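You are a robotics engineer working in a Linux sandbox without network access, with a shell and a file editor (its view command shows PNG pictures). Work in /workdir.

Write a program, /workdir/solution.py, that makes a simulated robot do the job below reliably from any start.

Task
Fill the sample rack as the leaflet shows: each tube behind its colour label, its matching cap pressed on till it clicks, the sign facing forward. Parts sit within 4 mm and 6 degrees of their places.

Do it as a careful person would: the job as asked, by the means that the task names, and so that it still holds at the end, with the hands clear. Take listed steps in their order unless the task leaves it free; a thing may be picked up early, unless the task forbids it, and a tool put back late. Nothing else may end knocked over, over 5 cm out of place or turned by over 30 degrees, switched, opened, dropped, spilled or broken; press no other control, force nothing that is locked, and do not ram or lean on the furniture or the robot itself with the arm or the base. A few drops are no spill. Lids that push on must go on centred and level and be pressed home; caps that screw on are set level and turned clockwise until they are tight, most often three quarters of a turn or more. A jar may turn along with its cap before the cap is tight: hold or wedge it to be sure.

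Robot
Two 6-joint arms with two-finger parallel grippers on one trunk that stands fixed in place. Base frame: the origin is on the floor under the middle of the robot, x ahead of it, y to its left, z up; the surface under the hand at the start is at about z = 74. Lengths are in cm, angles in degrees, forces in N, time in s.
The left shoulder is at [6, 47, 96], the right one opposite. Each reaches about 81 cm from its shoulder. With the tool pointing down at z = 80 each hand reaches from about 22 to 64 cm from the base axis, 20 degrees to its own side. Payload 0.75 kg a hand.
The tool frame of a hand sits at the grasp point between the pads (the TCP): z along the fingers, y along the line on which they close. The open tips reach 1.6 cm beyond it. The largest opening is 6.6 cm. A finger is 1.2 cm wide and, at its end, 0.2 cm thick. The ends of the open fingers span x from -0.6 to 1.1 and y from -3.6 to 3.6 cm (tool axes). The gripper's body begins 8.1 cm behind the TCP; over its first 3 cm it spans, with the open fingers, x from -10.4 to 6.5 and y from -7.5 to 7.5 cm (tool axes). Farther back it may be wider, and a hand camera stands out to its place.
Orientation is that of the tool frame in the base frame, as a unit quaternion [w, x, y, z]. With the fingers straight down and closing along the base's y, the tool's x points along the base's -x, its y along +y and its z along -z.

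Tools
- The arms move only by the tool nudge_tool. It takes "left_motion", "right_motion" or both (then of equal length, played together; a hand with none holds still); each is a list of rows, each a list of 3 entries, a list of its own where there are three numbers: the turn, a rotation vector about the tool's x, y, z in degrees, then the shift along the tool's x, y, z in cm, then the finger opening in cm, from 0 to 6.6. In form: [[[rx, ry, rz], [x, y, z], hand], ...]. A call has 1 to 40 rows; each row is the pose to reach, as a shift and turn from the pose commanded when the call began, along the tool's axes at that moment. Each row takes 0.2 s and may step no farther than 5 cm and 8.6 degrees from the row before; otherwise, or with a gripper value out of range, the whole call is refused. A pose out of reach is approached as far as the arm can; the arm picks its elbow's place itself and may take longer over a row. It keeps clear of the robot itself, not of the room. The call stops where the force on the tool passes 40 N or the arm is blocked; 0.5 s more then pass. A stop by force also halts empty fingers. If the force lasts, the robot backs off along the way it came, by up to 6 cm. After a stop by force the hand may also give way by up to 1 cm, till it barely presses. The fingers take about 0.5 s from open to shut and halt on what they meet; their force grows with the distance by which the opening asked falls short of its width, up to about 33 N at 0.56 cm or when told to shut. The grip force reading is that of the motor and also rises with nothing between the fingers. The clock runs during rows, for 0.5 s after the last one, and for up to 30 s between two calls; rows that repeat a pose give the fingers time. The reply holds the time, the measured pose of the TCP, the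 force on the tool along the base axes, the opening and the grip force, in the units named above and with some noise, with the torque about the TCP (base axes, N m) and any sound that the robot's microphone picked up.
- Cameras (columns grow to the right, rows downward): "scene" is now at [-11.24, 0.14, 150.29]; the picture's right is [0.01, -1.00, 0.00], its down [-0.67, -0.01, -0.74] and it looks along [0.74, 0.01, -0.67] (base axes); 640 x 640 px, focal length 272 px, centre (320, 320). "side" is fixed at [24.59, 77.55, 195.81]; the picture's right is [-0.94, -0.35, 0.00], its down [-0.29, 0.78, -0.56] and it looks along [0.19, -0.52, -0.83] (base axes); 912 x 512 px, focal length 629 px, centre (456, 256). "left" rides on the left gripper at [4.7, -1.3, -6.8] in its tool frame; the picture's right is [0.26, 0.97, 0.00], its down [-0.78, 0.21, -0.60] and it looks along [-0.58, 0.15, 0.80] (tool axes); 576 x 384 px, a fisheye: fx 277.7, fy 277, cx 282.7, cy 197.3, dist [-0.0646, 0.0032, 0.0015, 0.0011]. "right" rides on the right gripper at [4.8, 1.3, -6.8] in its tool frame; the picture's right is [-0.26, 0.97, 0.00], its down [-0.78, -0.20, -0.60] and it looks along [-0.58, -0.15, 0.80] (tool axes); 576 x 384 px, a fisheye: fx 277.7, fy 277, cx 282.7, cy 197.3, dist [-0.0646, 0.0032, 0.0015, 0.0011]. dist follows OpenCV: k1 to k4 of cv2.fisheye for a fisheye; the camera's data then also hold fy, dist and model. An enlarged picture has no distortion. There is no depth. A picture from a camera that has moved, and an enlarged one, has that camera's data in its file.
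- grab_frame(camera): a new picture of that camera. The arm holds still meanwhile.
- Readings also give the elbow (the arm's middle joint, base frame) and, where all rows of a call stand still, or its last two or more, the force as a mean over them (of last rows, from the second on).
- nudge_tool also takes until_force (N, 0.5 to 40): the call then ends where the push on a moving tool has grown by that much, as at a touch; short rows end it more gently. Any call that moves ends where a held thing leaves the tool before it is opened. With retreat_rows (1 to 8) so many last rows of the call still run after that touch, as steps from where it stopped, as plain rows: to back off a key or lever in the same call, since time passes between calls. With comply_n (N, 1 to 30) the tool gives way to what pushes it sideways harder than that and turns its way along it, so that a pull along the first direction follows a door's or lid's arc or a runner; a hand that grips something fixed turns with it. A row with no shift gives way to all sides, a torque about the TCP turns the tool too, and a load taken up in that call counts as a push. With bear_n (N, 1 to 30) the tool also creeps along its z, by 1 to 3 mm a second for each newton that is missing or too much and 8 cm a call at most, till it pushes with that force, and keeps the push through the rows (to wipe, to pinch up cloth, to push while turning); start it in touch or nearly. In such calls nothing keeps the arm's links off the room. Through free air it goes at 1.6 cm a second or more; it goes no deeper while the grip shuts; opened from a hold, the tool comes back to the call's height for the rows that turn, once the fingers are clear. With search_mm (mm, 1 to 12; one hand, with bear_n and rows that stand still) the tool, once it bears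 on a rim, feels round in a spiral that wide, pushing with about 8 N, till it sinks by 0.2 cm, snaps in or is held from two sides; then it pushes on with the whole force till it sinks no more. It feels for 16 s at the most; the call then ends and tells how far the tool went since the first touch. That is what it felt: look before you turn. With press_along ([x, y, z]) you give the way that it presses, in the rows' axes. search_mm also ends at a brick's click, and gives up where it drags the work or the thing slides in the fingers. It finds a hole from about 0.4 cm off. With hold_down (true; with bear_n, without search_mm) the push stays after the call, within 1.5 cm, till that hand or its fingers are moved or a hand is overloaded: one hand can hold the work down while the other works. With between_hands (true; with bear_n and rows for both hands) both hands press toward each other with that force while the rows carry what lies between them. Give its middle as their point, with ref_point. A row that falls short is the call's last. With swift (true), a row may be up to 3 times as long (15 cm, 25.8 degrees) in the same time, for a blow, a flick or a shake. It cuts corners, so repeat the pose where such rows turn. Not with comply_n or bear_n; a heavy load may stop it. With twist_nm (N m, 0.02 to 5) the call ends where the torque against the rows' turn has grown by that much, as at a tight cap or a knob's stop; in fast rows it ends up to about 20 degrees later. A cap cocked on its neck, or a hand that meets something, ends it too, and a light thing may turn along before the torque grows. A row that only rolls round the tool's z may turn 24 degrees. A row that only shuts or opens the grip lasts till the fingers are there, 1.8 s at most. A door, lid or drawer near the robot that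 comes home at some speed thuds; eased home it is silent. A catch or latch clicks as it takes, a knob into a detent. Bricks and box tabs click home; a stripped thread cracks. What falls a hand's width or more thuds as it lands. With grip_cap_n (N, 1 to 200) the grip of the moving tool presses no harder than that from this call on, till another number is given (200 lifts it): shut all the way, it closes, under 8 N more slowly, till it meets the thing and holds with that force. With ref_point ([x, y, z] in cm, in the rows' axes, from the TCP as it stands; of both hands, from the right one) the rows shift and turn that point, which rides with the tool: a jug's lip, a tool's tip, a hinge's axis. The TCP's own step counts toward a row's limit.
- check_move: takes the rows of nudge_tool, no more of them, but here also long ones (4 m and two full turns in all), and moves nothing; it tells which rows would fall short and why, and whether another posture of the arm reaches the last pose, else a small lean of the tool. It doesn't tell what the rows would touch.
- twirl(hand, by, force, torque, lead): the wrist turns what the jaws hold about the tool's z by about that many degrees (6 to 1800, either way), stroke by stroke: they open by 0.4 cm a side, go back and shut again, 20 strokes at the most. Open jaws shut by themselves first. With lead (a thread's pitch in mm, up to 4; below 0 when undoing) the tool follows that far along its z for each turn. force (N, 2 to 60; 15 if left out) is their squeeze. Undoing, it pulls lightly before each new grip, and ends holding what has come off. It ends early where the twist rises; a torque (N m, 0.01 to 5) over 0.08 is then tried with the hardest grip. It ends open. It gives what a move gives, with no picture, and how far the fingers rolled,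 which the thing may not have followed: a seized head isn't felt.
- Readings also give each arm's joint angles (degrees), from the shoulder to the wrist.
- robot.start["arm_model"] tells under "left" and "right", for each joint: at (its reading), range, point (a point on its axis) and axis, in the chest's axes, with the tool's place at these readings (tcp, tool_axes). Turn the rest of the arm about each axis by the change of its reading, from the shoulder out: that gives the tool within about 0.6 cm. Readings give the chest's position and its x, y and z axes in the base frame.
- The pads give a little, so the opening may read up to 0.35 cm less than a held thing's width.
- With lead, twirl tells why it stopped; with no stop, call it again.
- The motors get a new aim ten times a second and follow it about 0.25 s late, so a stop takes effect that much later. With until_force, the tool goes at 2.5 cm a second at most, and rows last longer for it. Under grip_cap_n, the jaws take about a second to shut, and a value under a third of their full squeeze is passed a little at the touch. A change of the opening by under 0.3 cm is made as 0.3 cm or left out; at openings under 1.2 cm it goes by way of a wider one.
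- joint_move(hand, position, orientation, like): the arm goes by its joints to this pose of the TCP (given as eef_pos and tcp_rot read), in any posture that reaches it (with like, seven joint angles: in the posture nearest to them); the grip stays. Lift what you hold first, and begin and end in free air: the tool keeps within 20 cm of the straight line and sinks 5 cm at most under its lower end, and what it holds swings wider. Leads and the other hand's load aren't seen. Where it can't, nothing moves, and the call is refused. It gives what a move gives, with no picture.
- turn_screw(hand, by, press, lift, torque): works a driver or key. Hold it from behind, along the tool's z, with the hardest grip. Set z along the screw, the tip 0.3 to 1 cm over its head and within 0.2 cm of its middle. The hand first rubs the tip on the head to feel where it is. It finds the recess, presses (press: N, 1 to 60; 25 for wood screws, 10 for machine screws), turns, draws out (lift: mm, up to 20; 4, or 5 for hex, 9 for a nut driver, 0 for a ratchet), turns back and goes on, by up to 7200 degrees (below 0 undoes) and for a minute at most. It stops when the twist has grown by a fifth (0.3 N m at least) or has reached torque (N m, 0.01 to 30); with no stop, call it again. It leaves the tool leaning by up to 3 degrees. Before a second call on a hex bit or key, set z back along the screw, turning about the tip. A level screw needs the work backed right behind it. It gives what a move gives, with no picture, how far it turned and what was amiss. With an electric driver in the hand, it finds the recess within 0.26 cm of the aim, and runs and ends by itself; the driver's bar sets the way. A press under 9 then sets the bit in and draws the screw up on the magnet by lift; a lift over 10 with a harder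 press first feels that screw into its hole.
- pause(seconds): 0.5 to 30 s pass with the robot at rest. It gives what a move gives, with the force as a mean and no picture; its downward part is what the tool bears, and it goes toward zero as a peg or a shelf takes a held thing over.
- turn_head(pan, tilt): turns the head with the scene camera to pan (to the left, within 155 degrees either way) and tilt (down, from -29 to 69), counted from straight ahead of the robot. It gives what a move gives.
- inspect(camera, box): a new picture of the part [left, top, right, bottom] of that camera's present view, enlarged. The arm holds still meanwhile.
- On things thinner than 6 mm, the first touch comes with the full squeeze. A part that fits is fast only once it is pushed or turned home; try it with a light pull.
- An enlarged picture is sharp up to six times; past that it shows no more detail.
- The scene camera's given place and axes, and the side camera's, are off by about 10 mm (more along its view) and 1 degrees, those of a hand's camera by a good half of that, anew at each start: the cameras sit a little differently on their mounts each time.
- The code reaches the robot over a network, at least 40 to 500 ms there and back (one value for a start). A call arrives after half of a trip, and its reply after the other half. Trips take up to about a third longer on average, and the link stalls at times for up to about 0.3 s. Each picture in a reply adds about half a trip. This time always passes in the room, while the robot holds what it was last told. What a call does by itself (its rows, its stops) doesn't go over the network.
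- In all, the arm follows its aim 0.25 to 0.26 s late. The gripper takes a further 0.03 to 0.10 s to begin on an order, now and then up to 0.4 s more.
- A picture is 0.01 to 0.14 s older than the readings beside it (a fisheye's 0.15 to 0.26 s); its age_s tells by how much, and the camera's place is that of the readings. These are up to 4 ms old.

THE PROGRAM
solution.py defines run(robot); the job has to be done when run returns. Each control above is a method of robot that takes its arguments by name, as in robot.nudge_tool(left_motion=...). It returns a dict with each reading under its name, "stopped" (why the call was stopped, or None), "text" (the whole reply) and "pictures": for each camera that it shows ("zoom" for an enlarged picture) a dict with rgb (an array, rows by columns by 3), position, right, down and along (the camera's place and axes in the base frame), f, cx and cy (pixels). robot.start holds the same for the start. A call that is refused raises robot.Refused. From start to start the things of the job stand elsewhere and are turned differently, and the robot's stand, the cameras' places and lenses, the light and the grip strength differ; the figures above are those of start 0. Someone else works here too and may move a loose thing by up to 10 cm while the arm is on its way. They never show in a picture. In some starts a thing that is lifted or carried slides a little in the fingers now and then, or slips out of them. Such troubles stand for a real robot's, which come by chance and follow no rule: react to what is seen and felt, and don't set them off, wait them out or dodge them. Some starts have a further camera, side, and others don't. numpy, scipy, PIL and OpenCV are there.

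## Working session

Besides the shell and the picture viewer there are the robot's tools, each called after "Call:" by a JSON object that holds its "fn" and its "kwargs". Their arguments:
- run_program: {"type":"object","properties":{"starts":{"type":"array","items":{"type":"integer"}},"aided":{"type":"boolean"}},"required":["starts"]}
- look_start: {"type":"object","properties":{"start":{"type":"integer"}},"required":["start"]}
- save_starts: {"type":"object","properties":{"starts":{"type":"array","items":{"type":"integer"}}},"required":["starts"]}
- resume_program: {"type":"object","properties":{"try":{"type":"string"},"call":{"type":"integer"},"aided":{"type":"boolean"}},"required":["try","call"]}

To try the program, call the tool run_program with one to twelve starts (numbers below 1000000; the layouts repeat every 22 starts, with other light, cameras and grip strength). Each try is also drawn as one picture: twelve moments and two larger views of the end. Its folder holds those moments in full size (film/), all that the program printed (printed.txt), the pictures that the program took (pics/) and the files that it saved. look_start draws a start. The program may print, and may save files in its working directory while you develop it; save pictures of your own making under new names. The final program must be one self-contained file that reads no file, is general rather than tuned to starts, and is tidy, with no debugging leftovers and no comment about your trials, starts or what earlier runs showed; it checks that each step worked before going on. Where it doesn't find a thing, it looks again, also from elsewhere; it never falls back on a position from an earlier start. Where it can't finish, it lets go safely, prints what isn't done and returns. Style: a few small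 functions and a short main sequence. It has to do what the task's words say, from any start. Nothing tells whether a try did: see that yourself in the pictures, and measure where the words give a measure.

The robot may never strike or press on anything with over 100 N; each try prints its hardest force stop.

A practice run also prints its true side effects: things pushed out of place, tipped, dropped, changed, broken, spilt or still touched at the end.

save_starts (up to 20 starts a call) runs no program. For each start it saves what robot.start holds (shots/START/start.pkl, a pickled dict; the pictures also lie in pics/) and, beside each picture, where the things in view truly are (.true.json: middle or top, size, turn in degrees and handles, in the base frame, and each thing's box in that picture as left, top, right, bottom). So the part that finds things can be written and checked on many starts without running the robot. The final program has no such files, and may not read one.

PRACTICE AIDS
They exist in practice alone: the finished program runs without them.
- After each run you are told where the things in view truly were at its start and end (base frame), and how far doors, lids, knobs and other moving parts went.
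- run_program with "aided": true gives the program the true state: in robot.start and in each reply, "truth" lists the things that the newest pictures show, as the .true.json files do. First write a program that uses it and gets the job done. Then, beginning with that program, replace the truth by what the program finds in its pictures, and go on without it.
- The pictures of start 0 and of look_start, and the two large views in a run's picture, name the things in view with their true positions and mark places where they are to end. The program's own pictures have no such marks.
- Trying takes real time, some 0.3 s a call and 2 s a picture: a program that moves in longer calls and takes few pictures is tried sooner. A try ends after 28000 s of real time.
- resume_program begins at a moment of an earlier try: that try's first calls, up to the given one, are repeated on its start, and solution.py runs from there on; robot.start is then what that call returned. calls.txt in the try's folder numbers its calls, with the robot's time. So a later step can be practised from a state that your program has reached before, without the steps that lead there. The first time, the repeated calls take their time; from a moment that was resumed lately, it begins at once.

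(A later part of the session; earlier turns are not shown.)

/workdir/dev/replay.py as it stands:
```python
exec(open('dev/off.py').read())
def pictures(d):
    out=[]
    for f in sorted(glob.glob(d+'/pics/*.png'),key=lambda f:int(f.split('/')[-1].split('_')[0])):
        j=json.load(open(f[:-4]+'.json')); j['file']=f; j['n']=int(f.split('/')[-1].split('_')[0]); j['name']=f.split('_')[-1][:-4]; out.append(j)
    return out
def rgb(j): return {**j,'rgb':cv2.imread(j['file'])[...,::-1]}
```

View /workdir/v/m.png

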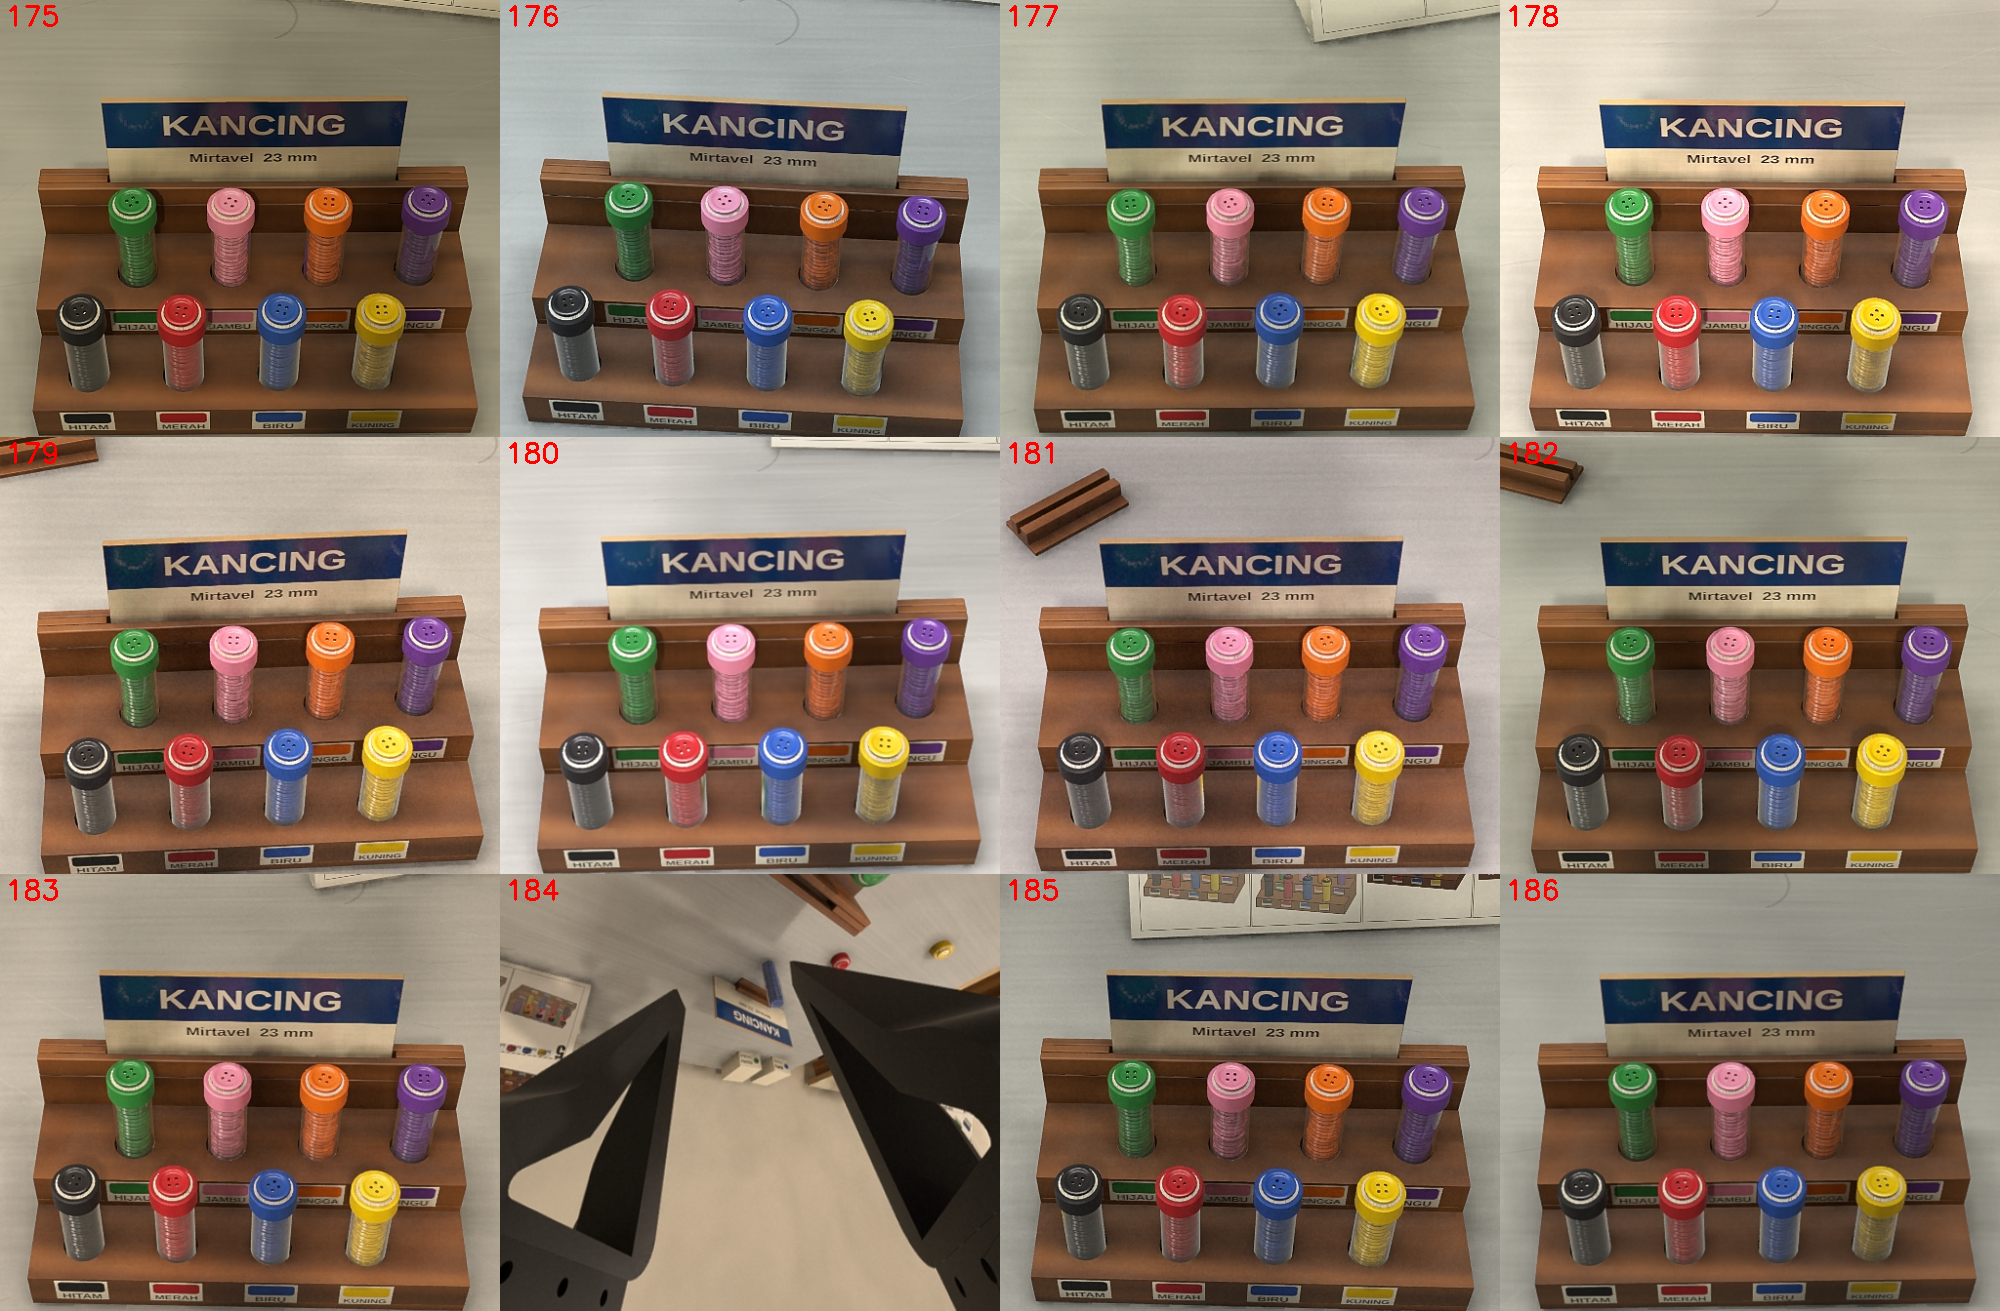

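View /workdir/runs/064_start184/film.png

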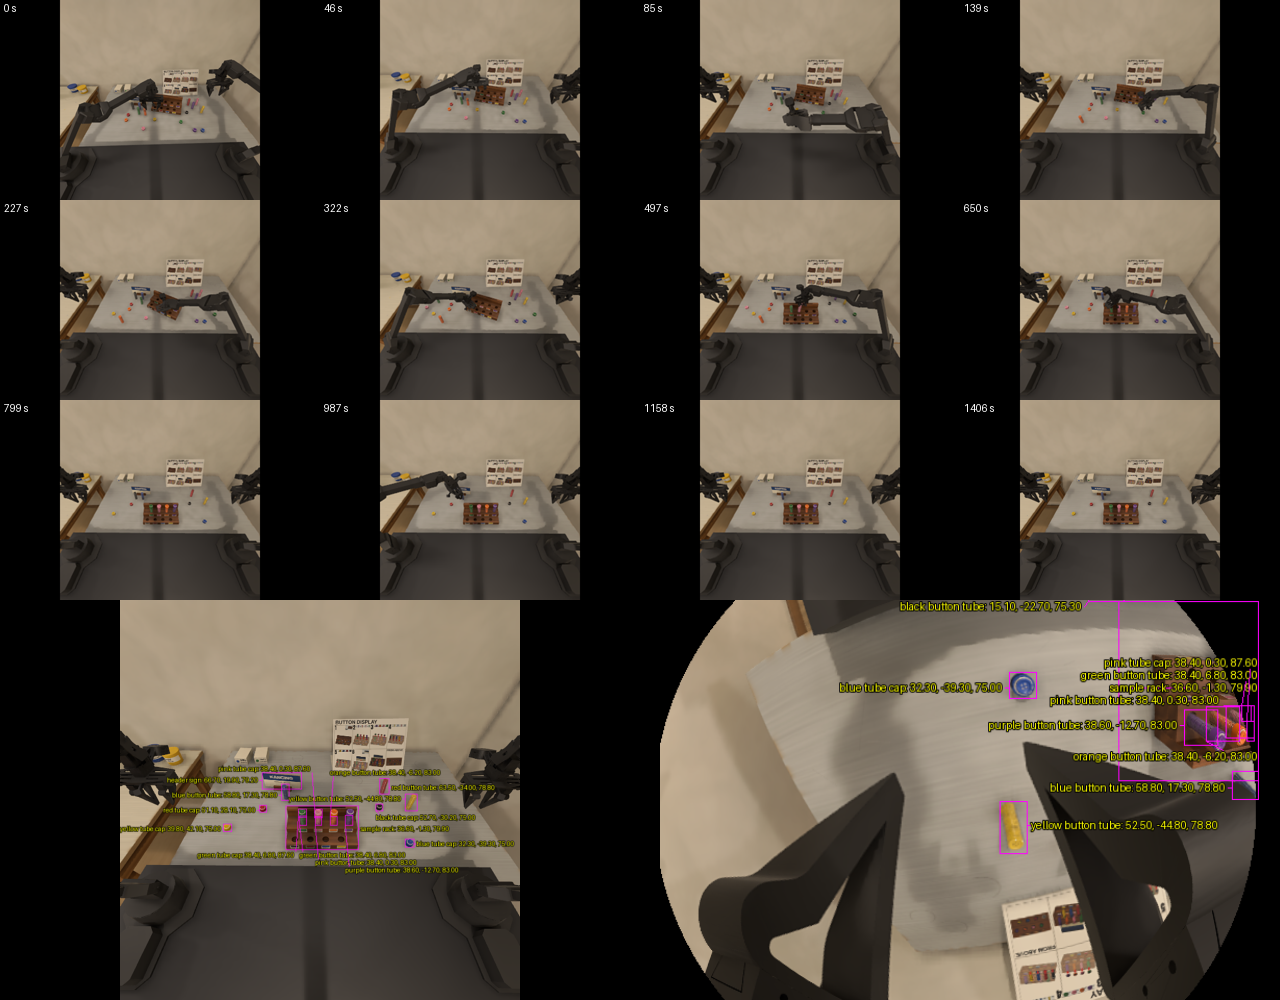

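```bash
cd /workdir && cat t1.py && ls src && wc -l src/* && cut -c1-150 runs/064_start184/calls.txt | sed -n '1,5p' 
```

```text
exec(open('dev/replay.py').read())
def zooms(d):
    ps=[p for p in pictures(d) if p['name']=='zoom']
    calls=[int(l.split()[0]) for l in open(d+'/calls.txt') if 'inspect' in l]
    assert len(ps)==len(calls),(len(ps),len(calls))
    return dict(zip(calls,ps))
def mont(P,ns,cols,w):
    ims=[]
    for n in ns:
        im=cv2.imread(P[n]['file']); h=int(w*.75); s=min(w/im.shape[1],h/im.shape[0]); im=cv2.resize(im,None,fx=s,fy=s,interpolation=cv2.INTER_AREA)
        c=np.zeros((h,w,3),np.uint8); c[:im.shape[0],:im.shape[1]]=im[:h,:w]; cv2.putText(c,str(n),(5,25),0,.8,(0,0,255),2); ims.append(c)
    tile(ims,cols,w)
if __name__=='__main__':
    P=zooms(sys.argv[1]); mont(P,[int(a) for a in sys.argv[4:]],int(sys.argv[2]),int(sys.argv[3]))
a_geometry.py
b_arm.py
c_things.py
d_view.py
e_cameras.py
f_find.py
g_bench.py
h_plan.py
i_parts.py
j_rack.py
k_sign.py
z_main.py
   77 src/a_geometry.py
  170 src/b_arm.py
  128 src/c_things.py
  161 src/d_view.py
  132 src/e_cameras.py
   55 src/f_find.py
  191 src/g_bench.py
   60 src/h_plan.py
  201 src/i_parts.py
  142 src/j_rack.py
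  160 src/k_sign.py
   94 src/z_main.py
 1571 total
1 1.2 s turn_head
2 1.3 s grab_frame
3 2.3 s joint_move
4 3.2 s joint_move
5 7.0 s nudge_tool
```

```bash
cd /workdir && cat src/i_parts.py src/z_main.py
```

```text
# ---------------------------------------------------------------- tubes and caps

# The lean, and steps of: its share, the way sideways, the height over the rim, the push beyond that.
HOOKS = {
    "tube": (12, [(1, 0.45, 0.9, 0), (1, 0.45, 0, 0.4), (1, -0.5, 0, 0.5), (0, -0.5, -0.2, 0.5), (0, 0, -0.8, 0.5)]),
    "cap": (20, [(1, -0.55, 1.1, 0), (1, -0.55, 0.1, 0.1), (1, 1.2, 0, 0.2), (0, 1, -0.2, 0.5), (0, 0, -0.8, 0.5)])}
# From try to try: how far across the lean the aim lies beside the rim's middle, and how firm the push is.
TRIES = [(-0.05, 1), (-0.2, 1.1), (0.1, 1.2), (-0.15, 1.3)]


def check_unmoved(bench, view):
    """Raises a mishap if a close view shows that a part or the rack has been moved."""
    for part in bench.loose(bench.tubes + bench.caps):
        middles = apply(part.pose, lattice([(-1.5, -1.5, part.height / 2), (1.5, 1.5, part.height / 2)], 0.5))
        shown = evidence(view, part, probes(view, part, middles, Z), []).max()
        trace('shown', part, shown)
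        if not part.doubts and shown < -0.5:
            raise part.doubt("has been moved")
    if not bench.rack.doubts and len(view.trace(bench.rack_edges, bench.rack.pose, 18)[0]) > 40:
        bench.rack_from(view, 0.35)


def locate(bench, view, part, within):
    """Sets a part's place on the table from a close view; it should lie within some way of its last place."""
    def outline(eye):
        return part.outline(eye, {BLACK: GREY} if part.kind == "tube" else {})

    check_unmoved(bench, view)
    guess = align(view, outline, part.pose, np.eye(4), [0, 0, 0, span(2.5, 0.25), span(2.5, 0.25), 0], 3)[1]
    pose, support, _ = fit([view], outline, guess, [0, 0, 0, 1, 1, 0], reaches=(6, 4, 3, 2, 2), grain=2)
    trace('locate', part, pose, support)
    if support < 0.35 or not part.doubts and norm((pose - part.pose)[:3, 3]) > within:
        raise part.doubt("is not where it was")
    part.pose = pose


def measure_hold(hand):
    """Measures anew how a part sits in the fingers, where it may have slid; gives the view."""
    part, view = hand.load, hand.look()
    pinch, first = shift(GRIPS[part.kind][0] * Z), hand.pose @ hand.first_hold
    turns = span(8, 1) if part.kind == "tube" else 0
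    unmoved = align(view, part.outline, first, pinch, [0, span(1, 1), 0, 0, 0, span(0.1, 0.1)], 3)[0]
    score, guess = align(view, part.outline, first, pinch, [0, turns, 0, 0, 0, span(1.3, 0.1) - 0.9], 3)
    pose, support, _ = fit([view], part.outline, guess, [0, 2.5, 0, 0.15, 0, 0.3], pinch, (5, 4, 3, 2, 2, 2), 2)
    moved = support > 0.4 and (part.kind == "cap" or score > unmoved + 4.5)
    hand.hold = inverse(hand.pose) @ pose if moved else hand.first_hold
    trace('hold', hand, pose, support, score - unmoved)
    return view


def check_grip(hand, part):
    if abs(hand.width - 2 * part.radius + 0.15) > 0.3:
        raise Mishap(f"the {part.name} is not in the fingers")


def pick(bench, hand, part, grasp, hold):
    aside = shift(-part.pose[:3, 3]) @ grasp
    hand.opening = OPEN
    bench.go_above(hand, grasp)
    locate(bench, hand.look(), part, 2.2)
    hand.move(shift(part.pose[:3, 3] + 3.5 * Z) @ aside, 1.5)
    locate(bench, hand.look(), part, 0.6)
    hand.move(shift(part.pose[:3, 3]) @ aside, 0.5)
    hand.settle(shift(part.pose[:3, 3]) @ aside)
    hand.grip(0)
    check_grip(hand, part)
    hand.load, hand.hold, hand.first_hold = part, hold, hold
    part.doubts, bench.rack.doubts = [], []
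    measure_hold(hand)
    bench.rise(hand)


def release(bench, hand):
    hand.relax()
    hand.load.pose = shift((hand.pose @ hand.hold)[:3, 3])
    hand.grip(RELEASE)
    hand.load = None
    bench.rise(hand)


def carry(bench, hand, places, things):
    """Brings the held part high above the first of some places that the hand can get at; gives its pose there."""
    for place in places:
        cost, pose = best_turn(hand, place, hand.first_hold, RELEASE, things)
        if cost < np.inf:
            bench.go_above(hand, pose)
            return pose @ hand.first_hold
    raise Mishap(f"there is no room to set the {hand.load.name} down")


def set_down(bench, hand):
    part = hand.load
    place = carry(bench, hand, free_places(bench, hand, part), bench.things())
    measure_hold(hand)
    pose = place @ inverse(hand.hold)
    hand.move(shift(3 * Z) @ pose)
    hand.move(shift(0.6 * Z) @ pose, 1)
    hand.settle(shift(0.6 * Z) @ pose, hand.hold[:3, 3], within=0.25)
    hand.move(shift(-0.4 * hand.softness() * Z) @ pose, 0.25, free=False)
    release(bench, hand)
    part.pose[2, 3] = TABLE


def take(bench, part, places=None, depth=0):
    """Picks a part up so that it can be set at one of two places, one for each hand; first makes room for that."""
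    things = bench.things(part, bench.tubes[part.layer] if bench.tubes[part.layer].done else None)
    choice = choose_grasp(bench, part, places or [free_places(bench, hand, part)[0] for hand in bench.hands], things)
    if choice:
        bench.park(*[hand for hand in bench.hands if hand is not choice[0]])
        pick(bench, choice[0], part, *choice[1:])
        return choice[0]
    others = bench.loose([other for other in bench.tubes + bench.caps if other is not part])
    if depth > 3 or not (places or others):
        raise part.doubt("is out of reach")
    bulk = apply(part.pose, part.hull(2))
    blocker = part if places else min(others, key=lambda other: other.distance(bulk).min() - other.height)
    set_down(bench, take(bench, blocker, None, depth + 1))
    return take(bench, part, places, depth + 1)


def thread_in(hand, keys, point):
    """Leads a point of the held thing, slowly and in touch, through some poses."""
    tool = shift(-point) @ inverse(hand.hold)
    hand.move(shift(1.5 * Z) @ keys[0] @ tool)
    hand.move(keys[0] @ tool, 1)
    hand.settle(keys[0] @ tool, apply(hand.hold, point))
    trace('hover', hand, keys[-1])
    path = []
    for start, end in zip(keys, keys[1:]):
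        change = untwist(inverse(start) @ end)
        count = int(max(norm(change[:3]) / 2, norm(change[3:]) / 0.25)) + 1
        path += [hand.solve(between(start, end, (i + 1) / count) @ tool) for i in range(count)]
    hand.follow(path, free=False)
    trace('in', hand, keys[-1])


def sunk(hand, rim):
    return rim[2, 3] - (hand.pose @ hand.hold)[2, 3]


def tilt_in(hand, rim, things, firm):
    """Hooks the held tube's edge into, or the cap's over, a rim and rights it; tells whether it has entered."""
    def keys(lean):
        return [rim @ frame(turn(X, share * lean), [0, np.sign(lean) * y, z - firm * push])
                for share, y, z, push in steps]

    def cost(lean):
        poses = [key @ inverse(hand.hold) for key in keys(lean)[:3]]
        return min(strain(hand, poses, hand.width, things), 2 * TIGHT) - abs(lean) - 0.01 * hand.margin(poses[0])

    most, steps = HOOKS[hand.load.kind]
    thread_in(hand, keys(min(most * np.array([1, -1, 0.8, -0.8, 0.6, -0.6]), key=cost)), 0 * Z)
    return hand.snapped or sunk(hand, rim) > 0.58


def slide_home(hand, rim):
    """Lowers the held tube to the bottom of its hole."""
    depth = SEAT_DEPTHS["tube"]
    hand.move(shift(-(depth + 0.4 * hand.softness()) * Z) @ rim @ inverse(hand.hold), 0.25, free=False)
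    trace('press', hand, rim)
    return sunk(hand, rim) > depth - 0.8


def press_home(hand, rim):
    """Presses the held cap straight down, harder and harder, till it snaps, jams or slides in the fingers."""
    x, y = (rim + hand.pose @ hand.hold)[:2, 3] / 2
    for _ in range(9):
        jammed = hand.reply["stopped"] or hand.reply[hand.side + "_ft_force"][2] > 28
        if hand.snapped or jammed or sunk(hand, rim) > SEAT_DEPTHS["cap"] + 0.5:
            break
        hand.push(frame(rim[:3, :3], [x, y, (hand.pose @ hand.hold)[2, 3]]) @ inverse(hand.hold), force=5)
        trace('press', hand, shift(-1.1 * Z) @ rim)
    return hand.snapped


def check_seated(bench, part):
    if not any(bench.in_place(part, view) for view in itertools.islice(bench.overviews(), 3)):
        raise Mishap(f"the {part.name} is not to be seen in its place")


def place_part(bench, part):
    """Sets a tube into its hole or presses a cap onto its tube; a cap that misses is to be taken anew."""
    place, depth = shift(apply(bench.rack.pose, part.seat)), SEAT_DEPTHS[part.kind]
    hand = take(bench, part, [place] * 2)
    things, hand.snapped = bench.things(bench.tubes[part.layer]), False
    finish, tries = (slide_home, TRIES) if part.kind == "tube" else (press_home, [TRIES[hand.mishaps % len(TRIES)]])
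    for aside, firm in tries:
        pose = carry(bench, hand, [place], things)
        check_grip(hand, part)
        bench.rack_from(measure_hold(hand))
        hand.move(shift(7 * Z) @ pose @ inverse(hand.hold))
        rim = frame(pose[:3, :3], apply(bench.rack_from(measure_hold(hand)), part.seat)) @ shift([aside, 0, depth])
        check_grip(hand, part)
        if norm((hand.hold - hand.first_hold)[:3, 3]) > 1.6:
            raise Mishap(f"the {part.name} has slid in the fingers")
        if tilt_in(hand, rim, things, firm * hand.softness()) and finish(hand, rim):
            release(bench, hand)
            return check_seated(bench, part)
    raise Mishap(f"the {part.name} does not go home")


# ---------------------------------------------------------------- the job

def recover(bench):
    """Sets down a tube or cap that is still held, and lifts the hands clear."""
    for hand in bench.hands:
        hand.relax()
        if hand.load is bench.sign:
            hand.grip(0)
        if hand.width < (2 if isinstance(hand.load, Part) else 0.2):
            hand.load = None
        if isinstance(hand.load, Part):
            bench.rise(hand)
            set_down(bench, hand)
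        elif hand.load is None and hand.width > 0.2:
            hand.grip(max(hand.opening, RELEASE))
        bench.rise(hand)


def insist(bench, step, *arguments):
    """Does a step, and begins it anew after a mishap; tells whether it came off."""
    for attempt in range(8):
        for hand in bench.hands:
            hand.mishaps = attempt
        try:
            if attempt:
                recover(bench)
            trace('step', bench, step, arguments)
            step(bench, *arguments)
            return True
        except (Mishap, ValueError, bench.robot.Refused) as trouble:
            trace('trouble', trouble)
            print(trouble)
    return False


def wake_up(bench):
    for hand in bench.hands:
        hand.anchor()
    bench.park()
    for hand in bench.hands:
        hand.find_mount()
    bench.calibrate(8)


def set_up_rack(bench):
    bring_rack(bench, 3)
    bench.calibrate(6)
    bench.read_labels()


def add_part(bench, part):
    bring_rack(bench, 5)
    if not part.done:
        place_part(bench, part)


def check_all(bench):
    """Looks over the filled rack; what is not seen in its place no longer counts as done."""
    for cap in bench.caps:
        cap.pose, cap.done = None, False
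    bench.survey()
    if not sign_seated(bench):
        raise Mishap("the sign does not stand in its slot")


def fill_rack(bench):
    """The leaflet's order: the back row's tubes, their caps, the front row's tubes, their caps, the sign."""
    parts = sorted(bench.tubes + bench.caps, key=lambda part: (-part.seat[1], part.seat[2], part.seat[0]))
    return (all(part.done or insist(bench, add_part, part) for part in parts)
            and (bench.sign.done or insist(bench, place_sign)) and insist(bench, check_all))


def let_go(bench):
    recover(bench)
    for hand in bench.hands:
        if hand.load:
            stand_sign(bench, hand)
            hand.load = None
    bench.park()


def run(robot):
    bench = Bench(robot)
    things = [*bench.tubes, *bench.caps, bench.sign]
    if insist(bench, wake_up) and insist(bench, set_up_rack):
        for _ in range(3):
            if not fill_rack(bench):
                break
            if all(thing.done for thing in things):
                return print("The rack is filled.")
    insist(bench, let_go)
    print("Not done:", ", ".join(thing.name for thing in things if not thing.done) or "the last check")
```

```bash
cd /workdir && awk '$2>=660 && $2<=830' runs/064_start184/calls.txt | cut -c1-170 | head -130
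```

```text
429 660.0 s nudge_tool
430 660.9 s joint_move
431 665.6 s nudge_tool
432 665.8 s inspect
433 666.1 s inspect
434 666.4 s inspect
435 666.8 s inspect
436 670.0 s nudge_tool
437 670.1 s inspect
438 673.2 s nudge_tool
439 673.4 s inspect
440 676.0 s nudge_tool
441 677.5 s nudge_tool
442 677.7 s inspect
443 680.1 s nudge_tool
444 684.2 s nudge_tool
445 684.3 s inspect
446 685.8 s nudge_tool
447 685.9 s inspect
448 688.0 s nudge_tool
449 689.5 s nudge_tool
450 690.8 s nudge_tool
451 697.6 s nudge_tool
452 698.9 s nudge_tool
453 700.2 s nudge_tool
454 701.2 s nudge_tool
455 702.5 s nudge_tool
456 704.8 s nudge_tool
457 705.7 s joint_move
458 709.8 s nudge_tool
459 709.9 s inspect
460 710.2 s inspect
461 710.6 s inspect
462 710.9 s inspect
463 714.4 s nudge_tool
464 714.6 s inspect
465 717.7 s nudge_tool
466 717.8 s inspect
467 720.7 s nudge_tool
468 722.2 s nudge_tool
469 722.3 s inspect
470 724.8 s nudge_tool
471 728.5 s nudge_tool
472 728.6 s inspect
473 730.1 s nudge_tool
474 730.3 s inspect
475 732.4 s nudge_tool
476 733.9 s nudge_tool
477 735.1 s nudge_tool
478 736.4 s nudge_tool
479 737.7 s nudge_tool
480 744.5 s nudge_tool
481 745.8 s nudge_tool
482 747.1 s nudge_tool
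483 748.4 s nudge_tool
484 749.8 s nudge_tool
485 752.1 s nudge_tool
486 753.0 s joint_move
487 757.5 s nudge_tool
488 757.6 s inspect
489 758.0 s inspect
490 758.4 s inspect
491 758.7 s inspect
492 762.5 s nudge_tool
493 762.7 s inspect
494 765.8 s nudge_tool
495 766.0 s inspect
496 768.7 s nudge_tool
497 770.1 s nudge_tool
498 770.3 s inspect
499 772.7 s nudge_tool
500 774.9 s nudge_tool
501 775.0 s inspect
502 776.5 s nudge_tool
503 776.7 s inspect
504 778.8 s nudge_tool
505 780.2 s nudge_tool
506 787.1 s nudge_tool
507 788.4 s nudge_tool
508 789.7 s nudge_tool
509 790.8 s nudge_tool
510 792.2 s nudge_tool
511 794.5 s nudge_tool
512 795.4 s joint_move
513 798.7 s nudge_tool
514 798.8 s inspect
515 799.2 s inspect
516 799.5 s inspect
517 800.0 s inspect
518 803.9 s nudge_tool
519 804.1 s inspect
520 806.3 s nudge_tool
521 806.5 s inspect
522 809.2 s nudge_tool
523 810.4 s nudge_tool
524 811.7 s nudge_tool
525 813.0 s nudge_tool
526 814.2 s nudge_tool
527 815.5 s nudge_tool
528 817.0 s nudge_tool
529 817.1 s inspect
530 819.5 s nudge_tool
531 820.5 s joint_move
532 823.2 s nudge_tool
533 823.4 s inspect
534 825.2 s nudge_tool
535 825.4 s inspect
536 827.1 s nudge_tool
537 828.5 s nudge_tool
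538 829.8 s nudge_tool
```

```bash
cd /workdir && sed -n '539,580p' runs/064_start184/calls.txt | tr '\n' ';' ; python t1.py runs/064_start184 3 600 519 521 529 533 535 $(awk '$1>538 && $1<560 && $4=="inspect"{print $1}' runs/064_start184/calls.txt | head -4)
```

```text
539 831.1 s nudge_tool;540 832.4 s nudge_tool;541 833.6 s nudge_tool;542 834.9 s nudge_tool;543 840.2 s nudge_tool;544 842.7 s nudge_tool;545 843.6 s joint_move;546 844.9 s nudge_tool;547 845.0 s inspect;548 846.9 s nudge_tool;549 847.1 s inspect;550 848.8 s nudge_tool;551 850.2 s nudge_tool;552 851.6 s nudge_tool;553 852.9 s nudge_tool;554 854.1 s nudge_tool;555 855.4 s nudge_tool;556 856.6 s nudge_tool;557 861.9 s nudge_tool;558 864.5 s nudge_tool;559 865.3 s joint_move;560 866.6 s nudge_tool;561 866.8 s inspect;562 868.8 s nudge_tool;563 869.0 s inspect;564 870.9 s nudge_tool;565 872.3 s nudge_tool;566 873.6 s nudge_tool;567 874.9 s nudge_tool;568 876.1 s nudge_tool;569 877.6 s nudge_tool;570 878.8 s nudge_tool;571 884.1 s nudge_tool;572 886.7 s nudge_tool;573 887.8 s nudge_tool;574 889.2 s nudge_tool;575 891.5 s nudge_tool;576 892.4 s joint_move;577 896.1 s nudge_tool;578 896.2 s inspect;579 896.5 s inspect;580 896.9 s inspect;
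```

View /workdir/v/m.png

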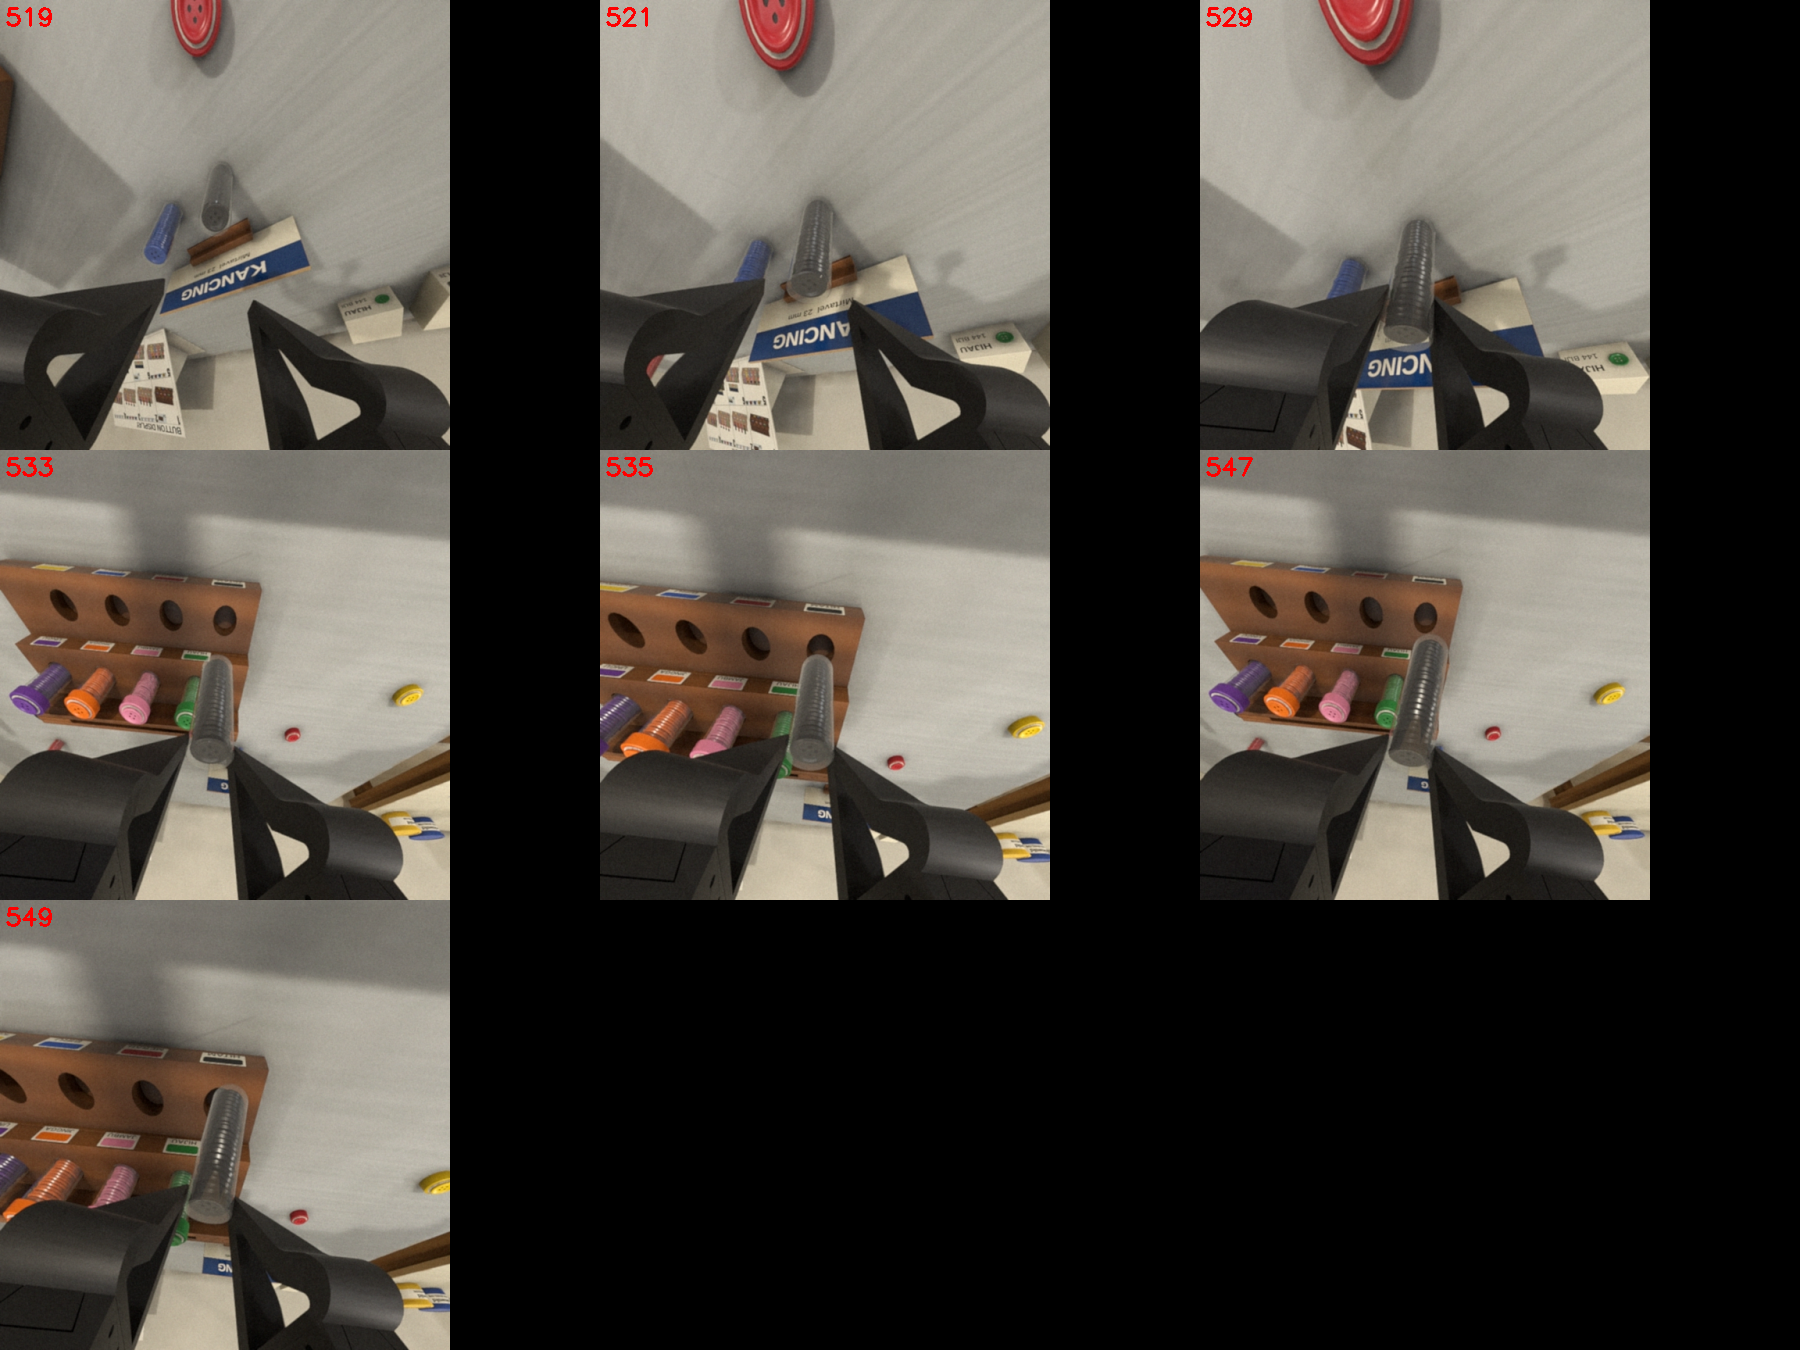

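```bash
cd /workdir && python t1.py runs/064_start184 3 660 535 549 561 563 578 579
```

```text
(no output)
```

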